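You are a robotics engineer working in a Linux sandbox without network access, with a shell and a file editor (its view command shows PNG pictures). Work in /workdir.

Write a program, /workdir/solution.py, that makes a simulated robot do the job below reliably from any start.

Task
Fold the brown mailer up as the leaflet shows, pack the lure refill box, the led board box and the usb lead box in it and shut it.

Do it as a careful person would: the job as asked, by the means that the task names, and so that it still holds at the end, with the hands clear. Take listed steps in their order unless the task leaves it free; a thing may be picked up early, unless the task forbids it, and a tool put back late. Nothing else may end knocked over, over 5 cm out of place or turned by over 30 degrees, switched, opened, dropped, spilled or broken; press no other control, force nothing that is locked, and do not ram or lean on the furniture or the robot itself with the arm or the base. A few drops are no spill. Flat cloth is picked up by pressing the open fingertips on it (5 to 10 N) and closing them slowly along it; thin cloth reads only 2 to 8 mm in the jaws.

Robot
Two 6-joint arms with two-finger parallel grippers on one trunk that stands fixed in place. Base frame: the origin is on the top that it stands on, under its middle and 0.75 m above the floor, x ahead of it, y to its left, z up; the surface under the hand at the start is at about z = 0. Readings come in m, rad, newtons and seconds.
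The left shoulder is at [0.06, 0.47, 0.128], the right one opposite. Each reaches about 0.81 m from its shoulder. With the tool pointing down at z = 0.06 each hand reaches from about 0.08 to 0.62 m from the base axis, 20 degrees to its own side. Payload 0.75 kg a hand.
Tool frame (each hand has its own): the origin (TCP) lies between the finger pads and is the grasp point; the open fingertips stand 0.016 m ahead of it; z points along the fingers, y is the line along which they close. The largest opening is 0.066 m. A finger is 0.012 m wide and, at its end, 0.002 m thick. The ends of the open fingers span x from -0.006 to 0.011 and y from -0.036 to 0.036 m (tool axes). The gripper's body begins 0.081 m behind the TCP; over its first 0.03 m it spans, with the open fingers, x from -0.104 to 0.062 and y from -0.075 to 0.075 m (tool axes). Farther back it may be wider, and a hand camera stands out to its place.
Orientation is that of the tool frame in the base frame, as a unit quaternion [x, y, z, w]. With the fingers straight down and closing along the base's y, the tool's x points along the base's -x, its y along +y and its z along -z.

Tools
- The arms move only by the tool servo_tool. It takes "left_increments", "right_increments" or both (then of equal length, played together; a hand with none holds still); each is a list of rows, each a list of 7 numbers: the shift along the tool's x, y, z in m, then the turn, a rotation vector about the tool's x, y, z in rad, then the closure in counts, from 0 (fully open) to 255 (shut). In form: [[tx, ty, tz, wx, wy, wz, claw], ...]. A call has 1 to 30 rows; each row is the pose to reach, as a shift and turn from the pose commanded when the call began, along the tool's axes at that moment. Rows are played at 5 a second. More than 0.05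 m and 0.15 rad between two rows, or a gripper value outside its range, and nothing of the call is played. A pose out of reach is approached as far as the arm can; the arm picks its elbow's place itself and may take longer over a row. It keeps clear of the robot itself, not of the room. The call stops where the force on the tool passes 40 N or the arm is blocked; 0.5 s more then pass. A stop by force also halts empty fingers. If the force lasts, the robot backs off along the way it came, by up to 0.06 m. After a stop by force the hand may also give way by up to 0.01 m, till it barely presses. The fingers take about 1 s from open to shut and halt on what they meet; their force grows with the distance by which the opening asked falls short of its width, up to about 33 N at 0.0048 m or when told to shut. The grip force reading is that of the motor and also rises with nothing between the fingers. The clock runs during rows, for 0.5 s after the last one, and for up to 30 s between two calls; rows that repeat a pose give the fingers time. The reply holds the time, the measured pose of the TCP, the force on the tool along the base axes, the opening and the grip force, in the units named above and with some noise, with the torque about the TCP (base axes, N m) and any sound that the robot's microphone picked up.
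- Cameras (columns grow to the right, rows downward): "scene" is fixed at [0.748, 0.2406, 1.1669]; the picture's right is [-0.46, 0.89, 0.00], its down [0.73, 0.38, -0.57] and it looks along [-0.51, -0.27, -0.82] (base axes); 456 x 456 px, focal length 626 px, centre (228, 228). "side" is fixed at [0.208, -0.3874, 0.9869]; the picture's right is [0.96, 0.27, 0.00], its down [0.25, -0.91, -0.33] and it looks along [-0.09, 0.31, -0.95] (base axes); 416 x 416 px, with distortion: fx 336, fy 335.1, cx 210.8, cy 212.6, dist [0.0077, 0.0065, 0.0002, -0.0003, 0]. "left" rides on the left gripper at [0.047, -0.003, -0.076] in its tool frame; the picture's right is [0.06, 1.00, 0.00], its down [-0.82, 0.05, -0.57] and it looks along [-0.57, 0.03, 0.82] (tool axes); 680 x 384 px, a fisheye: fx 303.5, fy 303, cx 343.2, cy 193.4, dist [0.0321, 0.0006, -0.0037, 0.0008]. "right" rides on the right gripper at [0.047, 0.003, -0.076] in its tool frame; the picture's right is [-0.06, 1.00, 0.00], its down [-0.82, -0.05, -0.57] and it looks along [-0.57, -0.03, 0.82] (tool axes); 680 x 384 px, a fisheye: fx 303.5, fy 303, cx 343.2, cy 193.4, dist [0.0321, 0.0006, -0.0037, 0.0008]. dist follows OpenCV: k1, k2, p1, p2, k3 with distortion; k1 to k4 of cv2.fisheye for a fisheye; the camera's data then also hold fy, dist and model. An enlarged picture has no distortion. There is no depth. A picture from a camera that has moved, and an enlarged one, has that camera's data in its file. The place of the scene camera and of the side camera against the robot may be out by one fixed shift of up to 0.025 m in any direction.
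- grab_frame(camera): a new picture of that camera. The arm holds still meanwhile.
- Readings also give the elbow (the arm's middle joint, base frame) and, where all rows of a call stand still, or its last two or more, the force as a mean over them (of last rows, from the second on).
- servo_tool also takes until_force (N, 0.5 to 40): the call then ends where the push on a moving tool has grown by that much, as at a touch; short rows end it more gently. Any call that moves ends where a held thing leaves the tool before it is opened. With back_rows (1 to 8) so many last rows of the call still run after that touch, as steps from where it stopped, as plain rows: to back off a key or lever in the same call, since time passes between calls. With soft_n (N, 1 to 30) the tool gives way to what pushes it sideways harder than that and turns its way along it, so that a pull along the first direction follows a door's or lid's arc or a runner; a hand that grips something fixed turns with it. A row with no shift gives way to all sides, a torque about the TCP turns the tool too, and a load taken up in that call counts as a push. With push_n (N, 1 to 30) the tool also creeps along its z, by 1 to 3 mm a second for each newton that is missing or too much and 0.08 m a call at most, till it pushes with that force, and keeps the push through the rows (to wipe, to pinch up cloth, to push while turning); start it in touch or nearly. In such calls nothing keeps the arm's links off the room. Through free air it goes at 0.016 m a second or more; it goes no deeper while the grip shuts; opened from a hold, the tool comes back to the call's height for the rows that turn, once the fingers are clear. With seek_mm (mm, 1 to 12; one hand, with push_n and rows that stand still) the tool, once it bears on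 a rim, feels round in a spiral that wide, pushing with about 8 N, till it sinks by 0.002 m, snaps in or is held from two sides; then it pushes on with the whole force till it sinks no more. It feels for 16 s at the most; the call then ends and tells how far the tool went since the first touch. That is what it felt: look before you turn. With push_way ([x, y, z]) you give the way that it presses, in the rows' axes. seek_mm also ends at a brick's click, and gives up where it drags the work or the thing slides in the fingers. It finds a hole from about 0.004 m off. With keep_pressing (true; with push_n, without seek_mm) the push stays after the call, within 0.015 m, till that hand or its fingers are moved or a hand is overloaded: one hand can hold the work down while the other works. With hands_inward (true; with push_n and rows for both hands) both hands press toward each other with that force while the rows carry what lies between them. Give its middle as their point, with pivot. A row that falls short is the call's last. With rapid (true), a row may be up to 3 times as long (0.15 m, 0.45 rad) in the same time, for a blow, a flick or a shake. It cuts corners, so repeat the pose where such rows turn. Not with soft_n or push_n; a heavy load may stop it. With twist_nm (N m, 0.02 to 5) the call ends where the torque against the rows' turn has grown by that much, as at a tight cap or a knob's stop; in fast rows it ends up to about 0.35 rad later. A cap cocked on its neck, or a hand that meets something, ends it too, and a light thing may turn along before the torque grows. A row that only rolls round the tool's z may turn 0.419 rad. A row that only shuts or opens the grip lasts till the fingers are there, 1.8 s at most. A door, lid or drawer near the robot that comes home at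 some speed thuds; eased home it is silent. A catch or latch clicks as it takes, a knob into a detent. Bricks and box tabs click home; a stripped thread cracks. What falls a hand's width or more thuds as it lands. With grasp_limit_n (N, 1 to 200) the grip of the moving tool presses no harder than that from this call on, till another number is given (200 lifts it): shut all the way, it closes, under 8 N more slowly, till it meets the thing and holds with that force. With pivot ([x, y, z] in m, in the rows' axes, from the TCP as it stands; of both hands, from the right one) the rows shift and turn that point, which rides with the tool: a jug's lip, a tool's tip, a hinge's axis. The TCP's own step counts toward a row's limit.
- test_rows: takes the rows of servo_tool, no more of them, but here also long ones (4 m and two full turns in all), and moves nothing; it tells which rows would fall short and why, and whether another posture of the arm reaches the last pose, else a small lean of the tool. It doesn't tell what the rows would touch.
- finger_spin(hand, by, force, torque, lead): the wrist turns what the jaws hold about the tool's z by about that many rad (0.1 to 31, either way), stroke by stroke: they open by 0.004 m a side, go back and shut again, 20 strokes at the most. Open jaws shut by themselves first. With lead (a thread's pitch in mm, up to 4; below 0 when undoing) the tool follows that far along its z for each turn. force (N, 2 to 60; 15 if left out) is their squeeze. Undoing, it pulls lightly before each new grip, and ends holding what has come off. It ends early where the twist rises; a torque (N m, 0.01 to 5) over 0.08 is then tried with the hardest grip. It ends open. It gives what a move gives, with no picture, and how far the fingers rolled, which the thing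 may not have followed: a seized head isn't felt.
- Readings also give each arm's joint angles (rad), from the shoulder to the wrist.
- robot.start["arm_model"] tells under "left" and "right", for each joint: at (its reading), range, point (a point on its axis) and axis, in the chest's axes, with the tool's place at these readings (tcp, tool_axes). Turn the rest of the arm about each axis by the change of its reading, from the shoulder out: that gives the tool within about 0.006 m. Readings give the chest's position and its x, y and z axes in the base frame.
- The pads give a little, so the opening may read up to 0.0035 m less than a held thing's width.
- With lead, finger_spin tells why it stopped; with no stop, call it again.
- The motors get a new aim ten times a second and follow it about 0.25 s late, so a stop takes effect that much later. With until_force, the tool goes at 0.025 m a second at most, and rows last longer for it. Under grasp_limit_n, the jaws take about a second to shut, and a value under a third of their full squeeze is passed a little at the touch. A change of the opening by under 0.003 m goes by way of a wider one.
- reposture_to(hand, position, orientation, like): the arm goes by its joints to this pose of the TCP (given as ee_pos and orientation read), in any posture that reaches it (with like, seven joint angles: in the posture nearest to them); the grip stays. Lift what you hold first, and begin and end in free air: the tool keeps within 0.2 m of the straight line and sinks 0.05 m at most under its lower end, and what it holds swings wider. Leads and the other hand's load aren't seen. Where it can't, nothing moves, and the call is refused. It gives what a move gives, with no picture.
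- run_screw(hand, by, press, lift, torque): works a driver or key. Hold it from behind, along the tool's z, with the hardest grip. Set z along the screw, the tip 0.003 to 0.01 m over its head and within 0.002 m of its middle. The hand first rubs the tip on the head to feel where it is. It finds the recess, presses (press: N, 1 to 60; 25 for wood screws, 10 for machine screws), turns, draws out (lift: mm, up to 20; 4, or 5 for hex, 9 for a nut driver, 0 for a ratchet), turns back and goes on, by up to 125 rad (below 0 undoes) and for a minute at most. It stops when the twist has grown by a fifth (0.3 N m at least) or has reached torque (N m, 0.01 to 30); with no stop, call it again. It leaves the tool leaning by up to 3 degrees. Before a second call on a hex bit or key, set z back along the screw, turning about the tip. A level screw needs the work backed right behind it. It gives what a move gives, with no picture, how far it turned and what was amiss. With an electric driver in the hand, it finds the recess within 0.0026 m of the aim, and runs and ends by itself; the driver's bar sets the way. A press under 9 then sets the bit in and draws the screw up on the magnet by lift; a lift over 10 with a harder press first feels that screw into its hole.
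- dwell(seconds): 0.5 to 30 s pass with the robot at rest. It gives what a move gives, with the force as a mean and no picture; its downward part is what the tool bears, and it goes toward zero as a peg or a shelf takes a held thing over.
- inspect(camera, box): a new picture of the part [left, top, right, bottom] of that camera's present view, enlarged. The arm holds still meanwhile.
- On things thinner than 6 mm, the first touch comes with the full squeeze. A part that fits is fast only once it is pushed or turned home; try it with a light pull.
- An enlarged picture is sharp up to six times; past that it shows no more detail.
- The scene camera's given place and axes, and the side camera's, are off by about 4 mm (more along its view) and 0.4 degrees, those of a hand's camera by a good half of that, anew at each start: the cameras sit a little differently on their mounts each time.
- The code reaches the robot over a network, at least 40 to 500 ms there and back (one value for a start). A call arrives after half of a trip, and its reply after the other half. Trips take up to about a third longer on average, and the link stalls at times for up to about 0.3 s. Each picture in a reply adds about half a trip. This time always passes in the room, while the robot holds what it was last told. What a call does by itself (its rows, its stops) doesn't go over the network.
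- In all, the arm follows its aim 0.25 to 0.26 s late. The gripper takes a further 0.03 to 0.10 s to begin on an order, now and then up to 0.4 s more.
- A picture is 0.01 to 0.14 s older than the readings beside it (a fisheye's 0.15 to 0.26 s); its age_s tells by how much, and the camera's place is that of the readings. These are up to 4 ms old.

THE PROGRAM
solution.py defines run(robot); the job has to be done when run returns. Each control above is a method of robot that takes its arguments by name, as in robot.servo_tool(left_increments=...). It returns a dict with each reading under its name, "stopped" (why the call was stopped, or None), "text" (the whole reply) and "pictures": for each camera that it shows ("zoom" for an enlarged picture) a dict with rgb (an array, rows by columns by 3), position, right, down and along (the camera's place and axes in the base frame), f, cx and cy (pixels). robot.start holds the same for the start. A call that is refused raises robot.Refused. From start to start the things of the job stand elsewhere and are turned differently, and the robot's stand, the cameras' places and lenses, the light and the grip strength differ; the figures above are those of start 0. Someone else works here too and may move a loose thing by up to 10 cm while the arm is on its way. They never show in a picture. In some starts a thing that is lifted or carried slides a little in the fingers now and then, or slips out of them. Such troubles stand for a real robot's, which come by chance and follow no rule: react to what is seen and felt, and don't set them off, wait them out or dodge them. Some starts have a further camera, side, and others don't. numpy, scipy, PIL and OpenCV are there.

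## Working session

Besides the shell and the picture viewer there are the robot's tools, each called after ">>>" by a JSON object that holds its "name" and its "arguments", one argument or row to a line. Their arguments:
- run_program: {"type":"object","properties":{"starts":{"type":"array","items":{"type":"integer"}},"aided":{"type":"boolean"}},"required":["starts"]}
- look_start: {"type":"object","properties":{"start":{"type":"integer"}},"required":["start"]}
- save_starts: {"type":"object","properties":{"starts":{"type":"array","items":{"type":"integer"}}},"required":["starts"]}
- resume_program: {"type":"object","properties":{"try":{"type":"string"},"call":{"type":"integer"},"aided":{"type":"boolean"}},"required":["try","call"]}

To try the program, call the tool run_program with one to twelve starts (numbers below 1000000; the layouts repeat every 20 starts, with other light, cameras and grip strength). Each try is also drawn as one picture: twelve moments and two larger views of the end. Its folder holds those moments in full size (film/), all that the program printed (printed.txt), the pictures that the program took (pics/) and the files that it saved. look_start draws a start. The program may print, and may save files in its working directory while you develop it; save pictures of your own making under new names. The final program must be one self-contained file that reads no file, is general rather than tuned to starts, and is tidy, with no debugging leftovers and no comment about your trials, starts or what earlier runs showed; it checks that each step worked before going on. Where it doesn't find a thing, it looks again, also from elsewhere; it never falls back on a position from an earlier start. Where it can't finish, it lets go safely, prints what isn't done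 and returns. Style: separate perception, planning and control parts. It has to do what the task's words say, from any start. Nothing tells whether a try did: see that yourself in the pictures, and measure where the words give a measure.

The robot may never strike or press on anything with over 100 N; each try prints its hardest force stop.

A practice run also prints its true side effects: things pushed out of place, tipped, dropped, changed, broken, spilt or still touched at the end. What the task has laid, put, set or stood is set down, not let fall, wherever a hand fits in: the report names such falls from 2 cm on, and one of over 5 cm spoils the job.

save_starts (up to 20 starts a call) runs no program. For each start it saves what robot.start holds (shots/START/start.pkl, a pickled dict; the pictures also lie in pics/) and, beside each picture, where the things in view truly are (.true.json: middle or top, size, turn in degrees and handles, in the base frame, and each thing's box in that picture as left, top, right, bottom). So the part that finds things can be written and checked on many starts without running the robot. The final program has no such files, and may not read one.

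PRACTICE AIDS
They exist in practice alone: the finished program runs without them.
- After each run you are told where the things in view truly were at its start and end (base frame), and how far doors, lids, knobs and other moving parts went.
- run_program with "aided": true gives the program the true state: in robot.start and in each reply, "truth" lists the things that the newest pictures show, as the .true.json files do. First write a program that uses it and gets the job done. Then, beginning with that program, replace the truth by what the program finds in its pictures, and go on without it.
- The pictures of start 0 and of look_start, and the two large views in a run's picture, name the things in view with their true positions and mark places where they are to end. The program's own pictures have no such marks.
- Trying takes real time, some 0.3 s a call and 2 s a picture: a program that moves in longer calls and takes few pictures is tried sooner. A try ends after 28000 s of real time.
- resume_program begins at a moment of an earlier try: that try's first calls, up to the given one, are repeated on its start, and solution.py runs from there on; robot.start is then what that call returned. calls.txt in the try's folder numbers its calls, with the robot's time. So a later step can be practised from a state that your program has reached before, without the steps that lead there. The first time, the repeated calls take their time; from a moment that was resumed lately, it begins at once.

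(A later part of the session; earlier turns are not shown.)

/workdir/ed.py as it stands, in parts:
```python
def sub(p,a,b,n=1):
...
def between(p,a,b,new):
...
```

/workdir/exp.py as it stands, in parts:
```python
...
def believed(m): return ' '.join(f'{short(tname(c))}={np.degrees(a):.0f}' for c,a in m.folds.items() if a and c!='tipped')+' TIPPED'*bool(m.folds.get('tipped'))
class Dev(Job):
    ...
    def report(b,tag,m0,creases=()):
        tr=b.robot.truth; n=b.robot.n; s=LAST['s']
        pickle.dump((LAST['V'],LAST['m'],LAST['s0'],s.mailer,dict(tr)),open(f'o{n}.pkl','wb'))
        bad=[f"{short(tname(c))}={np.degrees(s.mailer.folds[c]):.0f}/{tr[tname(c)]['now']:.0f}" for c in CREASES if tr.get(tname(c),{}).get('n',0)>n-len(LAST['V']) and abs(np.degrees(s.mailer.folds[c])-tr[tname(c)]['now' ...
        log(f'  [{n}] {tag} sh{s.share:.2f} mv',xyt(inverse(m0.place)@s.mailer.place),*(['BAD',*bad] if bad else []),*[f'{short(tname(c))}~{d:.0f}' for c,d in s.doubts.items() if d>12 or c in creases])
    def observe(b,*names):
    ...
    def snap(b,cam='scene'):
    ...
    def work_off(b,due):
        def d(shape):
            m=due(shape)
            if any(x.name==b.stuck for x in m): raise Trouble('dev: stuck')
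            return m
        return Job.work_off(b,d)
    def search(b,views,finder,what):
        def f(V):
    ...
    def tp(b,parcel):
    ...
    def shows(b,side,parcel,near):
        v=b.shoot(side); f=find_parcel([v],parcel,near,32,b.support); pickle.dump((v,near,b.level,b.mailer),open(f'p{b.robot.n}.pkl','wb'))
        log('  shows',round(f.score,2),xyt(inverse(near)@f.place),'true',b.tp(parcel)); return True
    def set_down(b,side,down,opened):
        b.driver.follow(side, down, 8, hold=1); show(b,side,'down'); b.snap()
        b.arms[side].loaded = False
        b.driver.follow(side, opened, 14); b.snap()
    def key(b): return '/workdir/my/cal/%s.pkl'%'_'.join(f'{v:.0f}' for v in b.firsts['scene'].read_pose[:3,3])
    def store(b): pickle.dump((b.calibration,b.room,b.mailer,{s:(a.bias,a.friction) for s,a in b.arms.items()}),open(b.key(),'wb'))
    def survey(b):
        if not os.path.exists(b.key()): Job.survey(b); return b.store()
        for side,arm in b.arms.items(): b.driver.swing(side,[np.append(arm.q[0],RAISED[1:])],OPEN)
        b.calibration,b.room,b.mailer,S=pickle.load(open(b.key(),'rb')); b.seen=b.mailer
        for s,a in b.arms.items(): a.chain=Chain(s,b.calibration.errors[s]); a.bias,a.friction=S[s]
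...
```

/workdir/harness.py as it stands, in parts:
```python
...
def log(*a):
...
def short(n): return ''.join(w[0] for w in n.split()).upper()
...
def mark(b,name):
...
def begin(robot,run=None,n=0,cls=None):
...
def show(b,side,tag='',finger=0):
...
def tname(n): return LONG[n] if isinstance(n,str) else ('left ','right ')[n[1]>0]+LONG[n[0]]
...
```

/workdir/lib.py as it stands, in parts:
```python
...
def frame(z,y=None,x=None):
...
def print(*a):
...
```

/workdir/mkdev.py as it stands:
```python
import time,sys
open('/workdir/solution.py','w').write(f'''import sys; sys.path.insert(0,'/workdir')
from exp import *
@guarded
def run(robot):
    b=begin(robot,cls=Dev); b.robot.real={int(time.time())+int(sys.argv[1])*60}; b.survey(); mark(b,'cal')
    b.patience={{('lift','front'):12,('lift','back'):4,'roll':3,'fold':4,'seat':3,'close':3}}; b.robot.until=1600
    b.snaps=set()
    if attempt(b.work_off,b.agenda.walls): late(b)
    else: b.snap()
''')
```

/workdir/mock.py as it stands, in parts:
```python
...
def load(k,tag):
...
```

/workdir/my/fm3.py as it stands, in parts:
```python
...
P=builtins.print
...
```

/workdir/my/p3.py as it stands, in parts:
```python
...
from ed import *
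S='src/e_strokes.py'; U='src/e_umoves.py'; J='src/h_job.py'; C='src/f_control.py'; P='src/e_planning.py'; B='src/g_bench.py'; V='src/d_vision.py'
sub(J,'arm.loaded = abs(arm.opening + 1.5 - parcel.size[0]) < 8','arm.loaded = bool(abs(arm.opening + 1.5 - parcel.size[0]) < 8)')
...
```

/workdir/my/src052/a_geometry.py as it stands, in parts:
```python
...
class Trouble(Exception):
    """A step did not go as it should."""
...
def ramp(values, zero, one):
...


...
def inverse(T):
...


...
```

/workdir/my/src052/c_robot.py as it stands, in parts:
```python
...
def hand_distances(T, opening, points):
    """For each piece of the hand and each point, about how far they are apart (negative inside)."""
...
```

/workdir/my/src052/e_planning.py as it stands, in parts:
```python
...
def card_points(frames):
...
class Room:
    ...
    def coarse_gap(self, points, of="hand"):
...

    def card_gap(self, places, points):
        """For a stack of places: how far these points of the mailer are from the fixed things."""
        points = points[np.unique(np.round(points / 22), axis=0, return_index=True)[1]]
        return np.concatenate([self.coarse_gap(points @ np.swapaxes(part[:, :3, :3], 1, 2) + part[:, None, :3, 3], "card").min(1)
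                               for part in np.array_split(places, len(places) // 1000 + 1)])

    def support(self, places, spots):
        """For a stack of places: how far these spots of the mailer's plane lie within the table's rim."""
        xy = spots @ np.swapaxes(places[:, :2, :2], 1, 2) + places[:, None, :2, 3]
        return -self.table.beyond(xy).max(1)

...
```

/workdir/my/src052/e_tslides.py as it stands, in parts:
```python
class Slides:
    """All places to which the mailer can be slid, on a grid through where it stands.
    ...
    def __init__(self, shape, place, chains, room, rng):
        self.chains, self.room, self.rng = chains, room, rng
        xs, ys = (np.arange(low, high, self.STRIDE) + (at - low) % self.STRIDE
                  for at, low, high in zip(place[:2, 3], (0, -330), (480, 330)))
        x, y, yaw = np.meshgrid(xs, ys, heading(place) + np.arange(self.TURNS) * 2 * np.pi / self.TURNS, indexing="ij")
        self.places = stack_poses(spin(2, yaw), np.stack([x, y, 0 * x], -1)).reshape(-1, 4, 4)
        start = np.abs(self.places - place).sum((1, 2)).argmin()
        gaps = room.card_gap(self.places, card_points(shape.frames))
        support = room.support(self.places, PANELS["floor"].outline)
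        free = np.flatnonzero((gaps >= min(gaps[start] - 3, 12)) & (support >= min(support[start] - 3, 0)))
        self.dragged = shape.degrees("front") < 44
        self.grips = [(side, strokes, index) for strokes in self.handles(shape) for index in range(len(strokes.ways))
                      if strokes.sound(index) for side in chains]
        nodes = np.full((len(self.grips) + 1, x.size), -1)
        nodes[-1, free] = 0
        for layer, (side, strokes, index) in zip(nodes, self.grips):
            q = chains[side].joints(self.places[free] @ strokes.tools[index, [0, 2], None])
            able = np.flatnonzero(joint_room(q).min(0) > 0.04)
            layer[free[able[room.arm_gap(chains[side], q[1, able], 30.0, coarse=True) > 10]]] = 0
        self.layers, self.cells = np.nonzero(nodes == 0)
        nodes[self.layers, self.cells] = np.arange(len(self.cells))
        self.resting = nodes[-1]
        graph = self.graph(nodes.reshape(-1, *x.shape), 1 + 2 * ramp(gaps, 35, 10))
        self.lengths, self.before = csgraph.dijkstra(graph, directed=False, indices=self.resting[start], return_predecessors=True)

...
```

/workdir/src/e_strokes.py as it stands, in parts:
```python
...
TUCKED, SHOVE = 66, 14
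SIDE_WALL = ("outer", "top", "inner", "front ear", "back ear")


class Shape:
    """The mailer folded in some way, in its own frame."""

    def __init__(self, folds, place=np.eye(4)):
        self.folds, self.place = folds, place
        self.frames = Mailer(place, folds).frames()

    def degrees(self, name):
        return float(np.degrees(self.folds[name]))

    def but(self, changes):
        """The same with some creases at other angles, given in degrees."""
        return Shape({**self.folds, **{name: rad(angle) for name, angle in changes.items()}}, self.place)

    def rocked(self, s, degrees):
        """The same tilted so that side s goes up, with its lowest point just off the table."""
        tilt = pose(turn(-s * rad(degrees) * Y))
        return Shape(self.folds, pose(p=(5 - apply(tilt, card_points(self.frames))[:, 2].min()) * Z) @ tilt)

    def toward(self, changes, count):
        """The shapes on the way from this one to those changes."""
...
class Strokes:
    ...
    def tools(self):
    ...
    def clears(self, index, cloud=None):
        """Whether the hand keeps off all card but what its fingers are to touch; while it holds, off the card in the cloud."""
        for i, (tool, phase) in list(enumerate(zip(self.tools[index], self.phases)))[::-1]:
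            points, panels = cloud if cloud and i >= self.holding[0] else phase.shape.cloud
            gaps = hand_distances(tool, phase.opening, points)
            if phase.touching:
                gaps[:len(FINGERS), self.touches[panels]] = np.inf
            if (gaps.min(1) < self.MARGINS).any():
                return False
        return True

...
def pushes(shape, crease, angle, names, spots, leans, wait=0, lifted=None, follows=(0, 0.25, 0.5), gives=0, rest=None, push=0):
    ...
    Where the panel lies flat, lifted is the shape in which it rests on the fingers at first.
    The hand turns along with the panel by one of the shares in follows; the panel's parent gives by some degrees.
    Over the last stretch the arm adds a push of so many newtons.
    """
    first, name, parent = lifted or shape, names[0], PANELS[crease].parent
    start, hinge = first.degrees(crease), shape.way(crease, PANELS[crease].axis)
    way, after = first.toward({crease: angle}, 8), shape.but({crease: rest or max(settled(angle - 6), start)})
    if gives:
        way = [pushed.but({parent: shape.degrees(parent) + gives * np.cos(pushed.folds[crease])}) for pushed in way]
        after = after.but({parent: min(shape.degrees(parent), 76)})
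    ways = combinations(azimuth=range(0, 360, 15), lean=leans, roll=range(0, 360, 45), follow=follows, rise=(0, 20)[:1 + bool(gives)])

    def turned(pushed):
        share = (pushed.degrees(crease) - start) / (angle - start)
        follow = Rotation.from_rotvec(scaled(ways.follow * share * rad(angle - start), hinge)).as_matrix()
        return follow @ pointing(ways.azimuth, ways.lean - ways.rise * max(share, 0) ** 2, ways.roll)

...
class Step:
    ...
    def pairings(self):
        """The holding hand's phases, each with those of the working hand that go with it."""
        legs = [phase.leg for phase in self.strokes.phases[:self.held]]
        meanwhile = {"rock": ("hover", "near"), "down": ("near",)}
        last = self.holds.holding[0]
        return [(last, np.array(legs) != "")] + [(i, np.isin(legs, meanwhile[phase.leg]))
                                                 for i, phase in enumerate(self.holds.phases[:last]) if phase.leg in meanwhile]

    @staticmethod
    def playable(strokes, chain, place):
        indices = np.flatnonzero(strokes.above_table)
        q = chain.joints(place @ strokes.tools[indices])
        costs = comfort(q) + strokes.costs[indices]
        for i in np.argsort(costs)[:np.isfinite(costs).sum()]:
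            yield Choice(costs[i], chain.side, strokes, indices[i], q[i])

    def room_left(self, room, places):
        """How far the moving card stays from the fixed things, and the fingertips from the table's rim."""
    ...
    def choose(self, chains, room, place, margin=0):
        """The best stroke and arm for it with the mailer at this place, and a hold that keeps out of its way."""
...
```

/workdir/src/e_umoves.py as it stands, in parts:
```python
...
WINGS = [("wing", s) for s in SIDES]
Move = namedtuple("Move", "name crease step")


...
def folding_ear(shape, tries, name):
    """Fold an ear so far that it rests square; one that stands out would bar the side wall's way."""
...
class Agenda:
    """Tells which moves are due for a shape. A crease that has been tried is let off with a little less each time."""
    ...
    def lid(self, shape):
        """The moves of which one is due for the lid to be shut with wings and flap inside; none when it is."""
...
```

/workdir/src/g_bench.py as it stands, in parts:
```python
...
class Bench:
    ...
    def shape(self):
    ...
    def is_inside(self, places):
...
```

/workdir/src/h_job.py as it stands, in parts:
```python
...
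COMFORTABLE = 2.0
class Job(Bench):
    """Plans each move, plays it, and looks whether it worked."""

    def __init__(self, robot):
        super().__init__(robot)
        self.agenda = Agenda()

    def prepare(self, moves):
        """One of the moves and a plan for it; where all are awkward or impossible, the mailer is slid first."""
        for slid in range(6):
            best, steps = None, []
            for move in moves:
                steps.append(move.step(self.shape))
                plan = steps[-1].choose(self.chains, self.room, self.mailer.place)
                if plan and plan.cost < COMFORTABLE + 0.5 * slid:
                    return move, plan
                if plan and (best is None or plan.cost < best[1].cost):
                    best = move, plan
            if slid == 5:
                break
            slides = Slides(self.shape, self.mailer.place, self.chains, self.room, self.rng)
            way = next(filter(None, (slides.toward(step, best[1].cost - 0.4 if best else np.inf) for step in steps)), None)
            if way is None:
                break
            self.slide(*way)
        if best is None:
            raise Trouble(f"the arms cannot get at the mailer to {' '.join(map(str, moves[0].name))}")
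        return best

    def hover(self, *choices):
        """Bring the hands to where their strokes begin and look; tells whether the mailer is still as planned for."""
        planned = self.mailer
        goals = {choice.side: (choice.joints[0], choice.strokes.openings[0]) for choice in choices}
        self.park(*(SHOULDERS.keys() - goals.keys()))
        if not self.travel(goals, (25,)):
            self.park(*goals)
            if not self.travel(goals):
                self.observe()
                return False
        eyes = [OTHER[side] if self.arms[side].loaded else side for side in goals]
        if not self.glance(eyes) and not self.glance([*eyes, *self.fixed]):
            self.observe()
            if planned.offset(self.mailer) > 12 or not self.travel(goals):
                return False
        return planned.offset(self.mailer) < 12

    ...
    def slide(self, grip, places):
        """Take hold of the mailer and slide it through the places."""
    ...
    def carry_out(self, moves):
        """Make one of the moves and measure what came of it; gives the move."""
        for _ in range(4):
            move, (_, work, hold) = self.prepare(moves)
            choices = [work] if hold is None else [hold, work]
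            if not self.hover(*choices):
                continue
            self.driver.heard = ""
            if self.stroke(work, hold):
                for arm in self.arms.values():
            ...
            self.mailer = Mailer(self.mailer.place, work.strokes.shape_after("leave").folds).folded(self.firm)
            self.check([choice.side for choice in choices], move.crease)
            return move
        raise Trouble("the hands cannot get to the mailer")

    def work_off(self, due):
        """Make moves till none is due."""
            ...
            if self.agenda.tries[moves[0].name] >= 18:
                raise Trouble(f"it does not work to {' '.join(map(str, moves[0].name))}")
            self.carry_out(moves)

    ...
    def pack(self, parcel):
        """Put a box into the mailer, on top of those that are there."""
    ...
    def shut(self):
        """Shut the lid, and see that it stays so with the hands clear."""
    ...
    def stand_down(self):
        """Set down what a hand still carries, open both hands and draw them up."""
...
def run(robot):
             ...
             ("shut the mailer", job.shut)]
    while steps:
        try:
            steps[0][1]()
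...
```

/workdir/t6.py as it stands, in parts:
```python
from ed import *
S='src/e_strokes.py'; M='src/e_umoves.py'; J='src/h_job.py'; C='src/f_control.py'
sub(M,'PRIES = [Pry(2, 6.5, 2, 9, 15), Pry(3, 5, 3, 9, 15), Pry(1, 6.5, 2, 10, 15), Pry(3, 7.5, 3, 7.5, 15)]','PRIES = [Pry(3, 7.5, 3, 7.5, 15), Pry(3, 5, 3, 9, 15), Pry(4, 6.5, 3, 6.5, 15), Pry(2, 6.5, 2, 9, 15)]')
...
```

```bash
cd /workdir && cat > my/fm4.py <<'E'
import sys; sys.path.insert(0,'/workdir/my')
from fm3 import *
b,_=pickle.load(open('runs/052_start0/st/214.pkl','rb'))
def why(S,i):
    out={}
    for k,(tool,ph) in enumerate(zip(S.tools[i],S.phases)):
        pts,pan=ph.shape.cloud; g=hand_distances(tool,ph.opening,pts)
        if ph.touching: g[:len(FINGERS),S.touches[pan]]=np.inf
        g=g-S.MARGINS[:,None]; j=np.unravel_index(g.argmin(),g.shape); out[k]=(round(float(g.min())),k,ph.leg,short(tname(NAMES[pan[j[1]]])) if pan[j[1]] else 'F',int(j[0]))
    return min(out.values())
for ch in ({},{'back':85,'front':80},{'back':85,'front':80,('back ear',-1):-15},{'back':85,'front':80,('back ear',-1):0},{'back':91,'front':80,('back ear',-1):-18}):
    S=folding_ear(b.shape.but(ch),0,('back ear',-1)).strokes; idx=np.flatnonzero(S.above_table)
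    w=sorted((why(S,i),S.ways[i].tolist()) for i in idx)
    P(ch,[sum(x[0][0]>=-d for x in w) for d in (0,3,6,12,20)],Counter(x[0][2:4] for x in w[:100]).most_common(4)); P('   ',w[:3])
E
python3 my/fm4.py; W=170 ./lg 052 2 | sed -n '/call 1[45][0-9] /,/call 18/p' | head -30
```

```text
{} [0, 5, 31, 165, 372] [(('fold', 'LLW'), 37), (('fold', 'L'), 25), (('fold', 'TF'), 20), (('hover', 'L'), 7)]
    [((-37, 12, 'leave', 'TF', 5), (345, 44, 225, 0.6, 20)), ((-36, 11, 'back', 'TF', 5), (345, 44, 45, 0.6, 20)), ((-34, 8, 'fold', 'TF', 5), (45, 44, 180, 0.3, 20))]
{'back': 85, 'front': 80} [17, 48, 102, 285, 459] [(('fold', 'TF'), 47), (('fold', 'L'), 29), (('fold', 'LLW'), 10), (('near', 'L'), 7)]
    [((-38, 7, 'fold', 'TF', 5), (45, 44, 0, 0.3, 20)), ((-38, 7, 'fold', 'TF', 5), (45, 44, 225, 0.3, 20)), ((-38, 7, 'fold', 'TF', 5), (45, 44, 315, 0.3, 20))]
{'back': 85, 'front': 80, ('back ear', -1): -15} [27, 59, 124, 328, 525] [(('fold', 'TF'), 55), (('fold', 'L'), 28), (('fold', 'LLW'), 7), (('near', 'L'), 4)]
    [((-38, 7, 'fold', 'TF', 5), (30, 44, 135, 0.45, 20)), ((-38, 7, 'fold', 'TF', 5), (45, 44, 135, 0.3, 20)), ((-38, 7, 'fold', 'TF', 5), (45, 44, 225, 0.3, 20))]
{'back': 85, 'front': 80, ('back ear', -1): 0} [42, 90, 166, 382, 611] [(('fold', 'TF'), 43), (('fold', 'L'), 29), (('fold', 'LLW'), 14), (('near', 'L'), 5)]
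    [((-38, 8, 'fold', 'TF', 5), (45, 44, 45, 0.45, 20)), ((-38, 8, 'fold', 'TF', 5), (60, 51, 0, 0.3, 20)), ((-38, 8, 'fold', 'TF', 5), (60, 51, 90, 0.3, 20))]
{'back': 91, 'front': 80, ('back ear', -1): -18} [14, 33, 88, 252, 526] [(('fold', 'L'), 33), (('fold', 'TF'), 27), (('fold', 'LLW'), 23), (('near', 'L'), 9)]
    [((-38, 8, 'fold', 'TF', 5), (45, 44, 0, 0.3, 20)), ((-38, 8, 'fold', 'TF', 5), (45, 44, 45, 0.3, 20)), ((-38, 8, 'fold', 'TF', 5), (45, 44, 180, 0.3, 20))]
== FW=80 BW=89 LBE=-18 RBE=-16 call 142 t=308 cpu=29 @13:10:48 | BW=89 FW=86? LBE=-18 LFE=-4? RBE=-18 RFE=-4 | [261, 58, 2] -61 t0
 slide L:alo=40,asi=0,fli=1 [263.5  55.8 -60.7] -> [303.5  15.8 119.3] 19
  [145] glance sh0.68 mv [-2.4 -0.8  0.6] BAD LFE=0/-4 RFE=0/-4
[147] set+grip l tip [-41.2 -63.8  43.6] err [ 0.5 -0.1 -0.3] F [-1. -1.  7.] op 2.4
  [152] glance sh0.77 mv [-1.6  0.   0.4] BAD LFE=0/-4 RFE=0/-4 FW~1
 plan ('fold', ('back ear', -1)) 1.41 R:azi=180,lea=51,rol=135,fol=0.3,ris=20 L:x=150,y=-20,azi=240,lea=16,rol=0 4s
  [156] glance sh0.73 mv [ 2.2  2.3 -0.7] BAD RFE=0/-4
[158] set+grip l tip [149.5 -21.9   2.3] err [ 0.5 -0.4 -1.8] F [-1.  2. 29.] op 61.7
[161] fold r tip [-51.9  46.   22.2] err [-2.  -0.1 -7.2] F [ 1. -9. -0.] op 0.0
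  [166] glance sh0.71 mv [ 0.9 -0.9 -0.4] BAD LFE=0/-4 LLW=0/56 RFE=0/-4 LFE~90 LBE~4
== FW=81 BW=78 LBE=83 RBE=-17 call 166 t=367 cpu=35 @13:12:33 | BW=70? FW=79? LBE=86 LFE=-4 LLW=56 L=-4? RBE=-18 RFE=-4 | [299, 16, 2] 119 t0
 slide R:alo=40,asi=30,fli=-1 [301.5  16.5 118.5] -> [321.5  -3.5  48.5] 8
  [169] glance sh0.80 mv [-1.4 -5.4 -0.3] BAD LFE=0/-4 LLW=0/56 RFE=0/-4
[171] set+grip r tip [-38.7 -62.7  43.9] err [-0.2  0.8 -0.9] F [-1.  3.  1.] op 2.5
  [175] glance sh0.79 mv [0.7 0.8 1.2] BAD LFE=0/-4 RFE=0/-4 FW~1
 plan ('fold', ('back ear', 1)) 1.26 L:azi=30,lea=58,rol=180,fol=0.45,ris=20 R:x=-150,y=0,azi=270,lea=16,rol=180 5s
  [179] glance sh0.75 mv [ 1.3  1.5 -0.2] BAD LFE=0/-4
[181] set+grip r tip [-151.4    1.5    3.9] err [-1.4 -0.  -1.2] F [ 5.  4. 28.] op 62.2
[183] fold l tip [49.8 50.3 25.7] err [-0.8 -1.  -5.8] F [-1. -8. -0.] op 0.0
  [188] glance sh0.83 mv [-1.1  0.6  0.5] BAD LFE=0/-4 RFE=0/-4 RBE~5
== FW=78 BW=73 LBE=85 LLW=58 RBE=89 call 188 t=416 cpu=41 @13:13:49 | BW=74? FW=78? LBE=86 LFE=-4 LLW=56? RBE=90 RFE=-4 | [318, 0, 2] 50 t0
```

```bash
cd /workdir && python3 - <<'E'
from ed import *
p='src/e_strokes.py'
sub(p,'''    """The mailer folded in some way, in its own frame."""

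    def __init__(self, folds, place=np.eye(4)):
        self.folds, self.place = folds, place
''','''    """The mailer folded in some way, in its own frame. A hand may brush the lid aside by so many millimetres."""

    def __init__(self, folds, place=np.eye(4), brush=0):
        self.folds, self.place, self.brush = folds, place, brush
''')
sub(p,"for name, angle in changes.items()}}, self.place)","for name, angle in changes.items()}}, self.place, self.brush)")
sub(p,"* Z) @ tilt)","* Z) @ tilt, self.brush)")
sub(p,"            gaps = hand_distances(tool, phase.opening, points)\n","            gaps = hand_distances(tool, phase.opening, points) + phase.shape.brush * YIELDING[panels]\n")
sub(p,'''"front ear", "back ear")

''','''"front ear", "back ear")
YIELDING = vec(*(2 if name[0] == "wing" else name in ("lid", "tuck") for name in NAMES))

''')
sub(p,"{parent: shape.degrees(parent) + gives *","{parent: min(shape.degrees(parent), 85) + gives *")
sub(p,'''    @staticmethod
    def playable(''','''    def varied(self, rng, amount):
        """The same with the costs shuffled a little, so that what has failed isn't simply repeated."""
        for strokes in filter(None, (self.strokes, self.holds)):
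            strokes.costs = strokes.costs + amount * (rng.random(len(strokes.ways)) - 0.3)
        return self

    @staticmethod
    def playable(''')
p='src/h_job.py'
between(p,"    def __init__(self, robot):\n        super()","    def hover(",'''    def __init__(self, robot):
        super().__init__(robot)
        self.agenda, self.setbacks = Agenda(), 0

    def prepare(self, moves):
        """One of the moves and a plan for it; only where nothing else will do, it may brush the lid."""
        for brush in (0, 10, 25):
            if found := self.arrange(moves, brush):
                return found
        raise Trouble(f"the arms cannot get at the mailer to {moves[0]}")

    def arrange(self, moves, brush):
        """The same, or None; where all moves are awkward or impossible, the mailer is slid first."""
        for slid in range(6):
            best, steps = None, []
            for move in moves:
                steps.append(move.step(Shape(self.mailer.folds, brush=brush)).varied(self.rng, 0.3 * min(self.setbacks, 3)))
                plan = steps[-1].choose(self.chains, self.room, self.mailer.place)
                if plan and plan.cost < COMFORTABLE + 0.5 * slid:
                    return move, plan
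                if plan and (best is None or plan.cost < best[1].cost):
                    best = move, plan
            if slid == 5:
                break
            slides = Slides(self.shape, self.mailer.place, self.chains, self.room, self.rng)
            way = next(filter(None, (slides.toward(step, best[1].cost - 0.4 if best else np.inf) for step in steps)), None)
            if way is None:
                break
            self.slide(*way)
        return best

''')
sub(p,"""        for _ in range(4):
            move, (_, work, hold) = self.prepare(moves)
            choices = [work] if hold is None else [hold, work]
            if not self.hover(*choices):
                continue
            self.driver.heard = ""
""","""        for _ in range(5):
            move, (_, work, hold) = self.prepare(moves)
            choices = [work] if hold is None else [hold, work]
            self.setbacks += 1
            if not self.hover(*choices):
                continue
            self.driver.heard, before = "", self.mailer.folds[move.crease]
""")
sub(p,"""move.crease)
            return move
""","""move.crease)
            if self.mailer.folds[move.crease] > before + rad(5):
                self.setbacks = 0
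            return move
""")
sub(p,"""it does not work to {' '.join(map(str, moves[0].name))}""","it does not work to {moves[0]}")
between(p,"    while steps:\n        try:",None,'''    for attempt in range(4):
        try:
            if attempt and steps[0][1] != job.survey:
                job.observe()
            while steps:
                steps[0][1]()
                del steps[0]
        except (Trouble, robot.Refused) as trouble:
            print(f"Held up: {trouble}.")
            job.stand_down()
        else:
            return print("The mailer is folded up, packed and shut.")
    print(f"Not done: {'; '.join(name for name, _ in steps)}.")
''')
p='src/e_umoves.py'
sub(p,'''Move = namedtuple("Move", "name crease step")
''','''

class Move(namedtuple("Move", "name crease step")):
    """name is a verb and its object; step makes a Step for a shape."""

    def __str__(self):
        verb, thing = self.name
        return f"{verb} the {thing if isinstance(thing, str) else ('left ', 'right ')[thing[1] > 0] + thing[0]}"
''')
p='src/e_planning.py'
between(p,"    def card_gap(","    def support(",'''    def card_gap(self, places, points, swing=0.0):
        """For a stack of places: how far these points of the mailer are from the fixed things, if it may swing by that angle."""
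        points = points[np.unique(np.round(points / 22), axis=0, return_index=True)[1]]
        sweep = swing * np.linalg.norm(points[:, :2], axis=1)
        return np.concatenate([(self.coarse_gap(points @ np.swapaxes(part[:, :3, :3], 1, 2) + part[:, None, :3, 3], "card") - sweep).min(1)
                               for part in np.array_split(places, len(places) // 1000 + 1)])

''')
p='src/e_tslides.py'
sub(p,"gaps = room.card_gap(self.places, card_points(shape.frames))","gaps, swung = (room.card_gap(self.places, card_points(shape.frames), swing) for swing in (0, 0.08))")
sub(p,"1 + 2 * ramp(gaps, 35, 10))","1 + 2 * ramp(swung, 25, 5) + 12 * ramp(swung, 3, -20))")
# dev
p='exp.py'
sub(p,"""log('  shows',round(f.score,2),xyt(inverse(near)@f.place),'true',b.tp(parcel)); return True""","""log('  shows',round(f.score,2),xyt(inverse(near)@f.place),'true',b.tp(parcel)); return f.score > 0.7 * SPOTTED and b.is_inside(f.place)""")
sub(p,"if d>12 or c in creases])","if d>12 or c in creases][:4],*[k[0]+str(v.round().astype(int).tolist()).replace(' ','') for k,v in s.slips.items() if np.abs(v).max()>3])")
sub(p,"show(b,side,'down'); b.snap()","show(b,side,'down')")
sub(p,"        return Job.work_off(b,d)","        return Job.work_off(b,d)\n    def pack(b,p): Job.pack(b,p); mark(b,p.name)")
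sub(p,"raise Trouble('dev: stuck')","raise KeyError('dev: stuck')")
sub(p,"        if not os.path.exists(b.key()): Job.survey(b); return b.store()","        if not os.path.exists(b.key()): Job.survey(b); mark(b,'cal'); return b.store()")
open('mkdev.py','w').write('''import time,sys
open('/workdir/solution.py','w').write(f\'\'\'import sys; sys.path.insert(0,'/workdir')
from exp import *
@guarded
def run(robot):
    b=begin(robot,cls=Dev); b.robot.real={int(time.time())+int(sys.argv[1])*60}
    b.patience={{('lift','front'):14,('lift','back'):5,'roll':4,'fold':5,'seat':5,'close':4}}; b.robot.until=2500
    b.snaps=set(); dev.Job=lambda robot: b
    dev.run(b.robot); b.snap(); mark(b,'END '+believed(b.mailer))
\'\'\')
''')
E
sed -i 's/|FAILED|/|FAILED|^Held|^Not done|^KeyError|/' sm
grep -n "Job" src/*.py; (N=1 python3 mock.py 0 6 13 > my/m1.txt 2>&1 & N=1 python3 mock.py 1 9 15 > my/m2.txt 2>&1; wait); cat my/m1.txt my/m2.txt; free -m
```

```text
src/h_job.py:10:class Job(Bench):
src/h_job.py:263:    job = Job(robot)
0 ok [  88.7 -156.9  -48.9] slides 12 sim 820 cpu 32 0.8 0.8 0.9 0.4 1.0 1.8 1.3 1.5 1.8 1.5 1.4 0.5 0.8 1.5 |8| 0.1 0.0 0.0 |9| 0.0 0.0 0.8 0.9
6 ok [ 198.2 -187.3  -26.6] slides 12 sim 810 cpu 36 0.0 1.3 0.8 0.1 1.3 2.1 1.3 1.0 0.5 3.5 1.1 1.8 0.6 1.9 |9| 0.0 0.0 0.0 |10| 0.0 0.1 0.7 1.8
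13 ok [210.8 -94.9  39.8] slides 9 sim 750 cpu 21 1.7 1.4 1.9 1.4 1.2 1.8 1.8 1.1 2.0 1.7 0.5 0.7 0.3 2.5 |7| 0.0 0.0 0.0 |8| 0.0 0.0 0.6 1.4
1 ok [ 182.1  166.5 -157. ] slides 9 sim 753 cpu 30 0.1 0.1 0.9 0.0 0.8 1.7 1.7 1.2 1.3 2.3 0.9 1.3 0.8 0.3 |7| 1.3 0.0 0.0 |7| 1.7 0.0 0.6 1.9
9 ok [329.3 -35.5  58.9] slides 9 sim 731 cpu 28 1.8 1.2 0.0 0.0 1.3 1.5 1.4 1.0 0.8 1.3 0.6 1.4 1.5 1.0 |5| 0.0 0.0 0.0 |6| 0.0 0.0 1.0 0.5
15 ok [ 153.7    3.8 -111.9] slides 8 sim 726 cpu 22 2.0 1.7 2.0 1.4 0.7 1.5 1.5 1.6 1.2 0.9 0.5 0.9 2.0 1.3 |5| 0.0 0.0 0.0 |6| 0.8 0.0 0.8 0.7
               total        used        free      shared  buff/cache   available
Mem:            3984         332        3235          13         654        3652
Swap:              0           0           0
```

```bash
cd /workdir && python3 mkdev.py 50 && cp -r src my/src053 && (nohup sh -c 'for i in $(seq 120); do free -m | sed -n 2p; sleep 30; done' > my/mem.txt 2>&1 &) ; df -h /workdir | tail -1
```

```text
/dev/vda        252G  9.6G   72G  12% /
```

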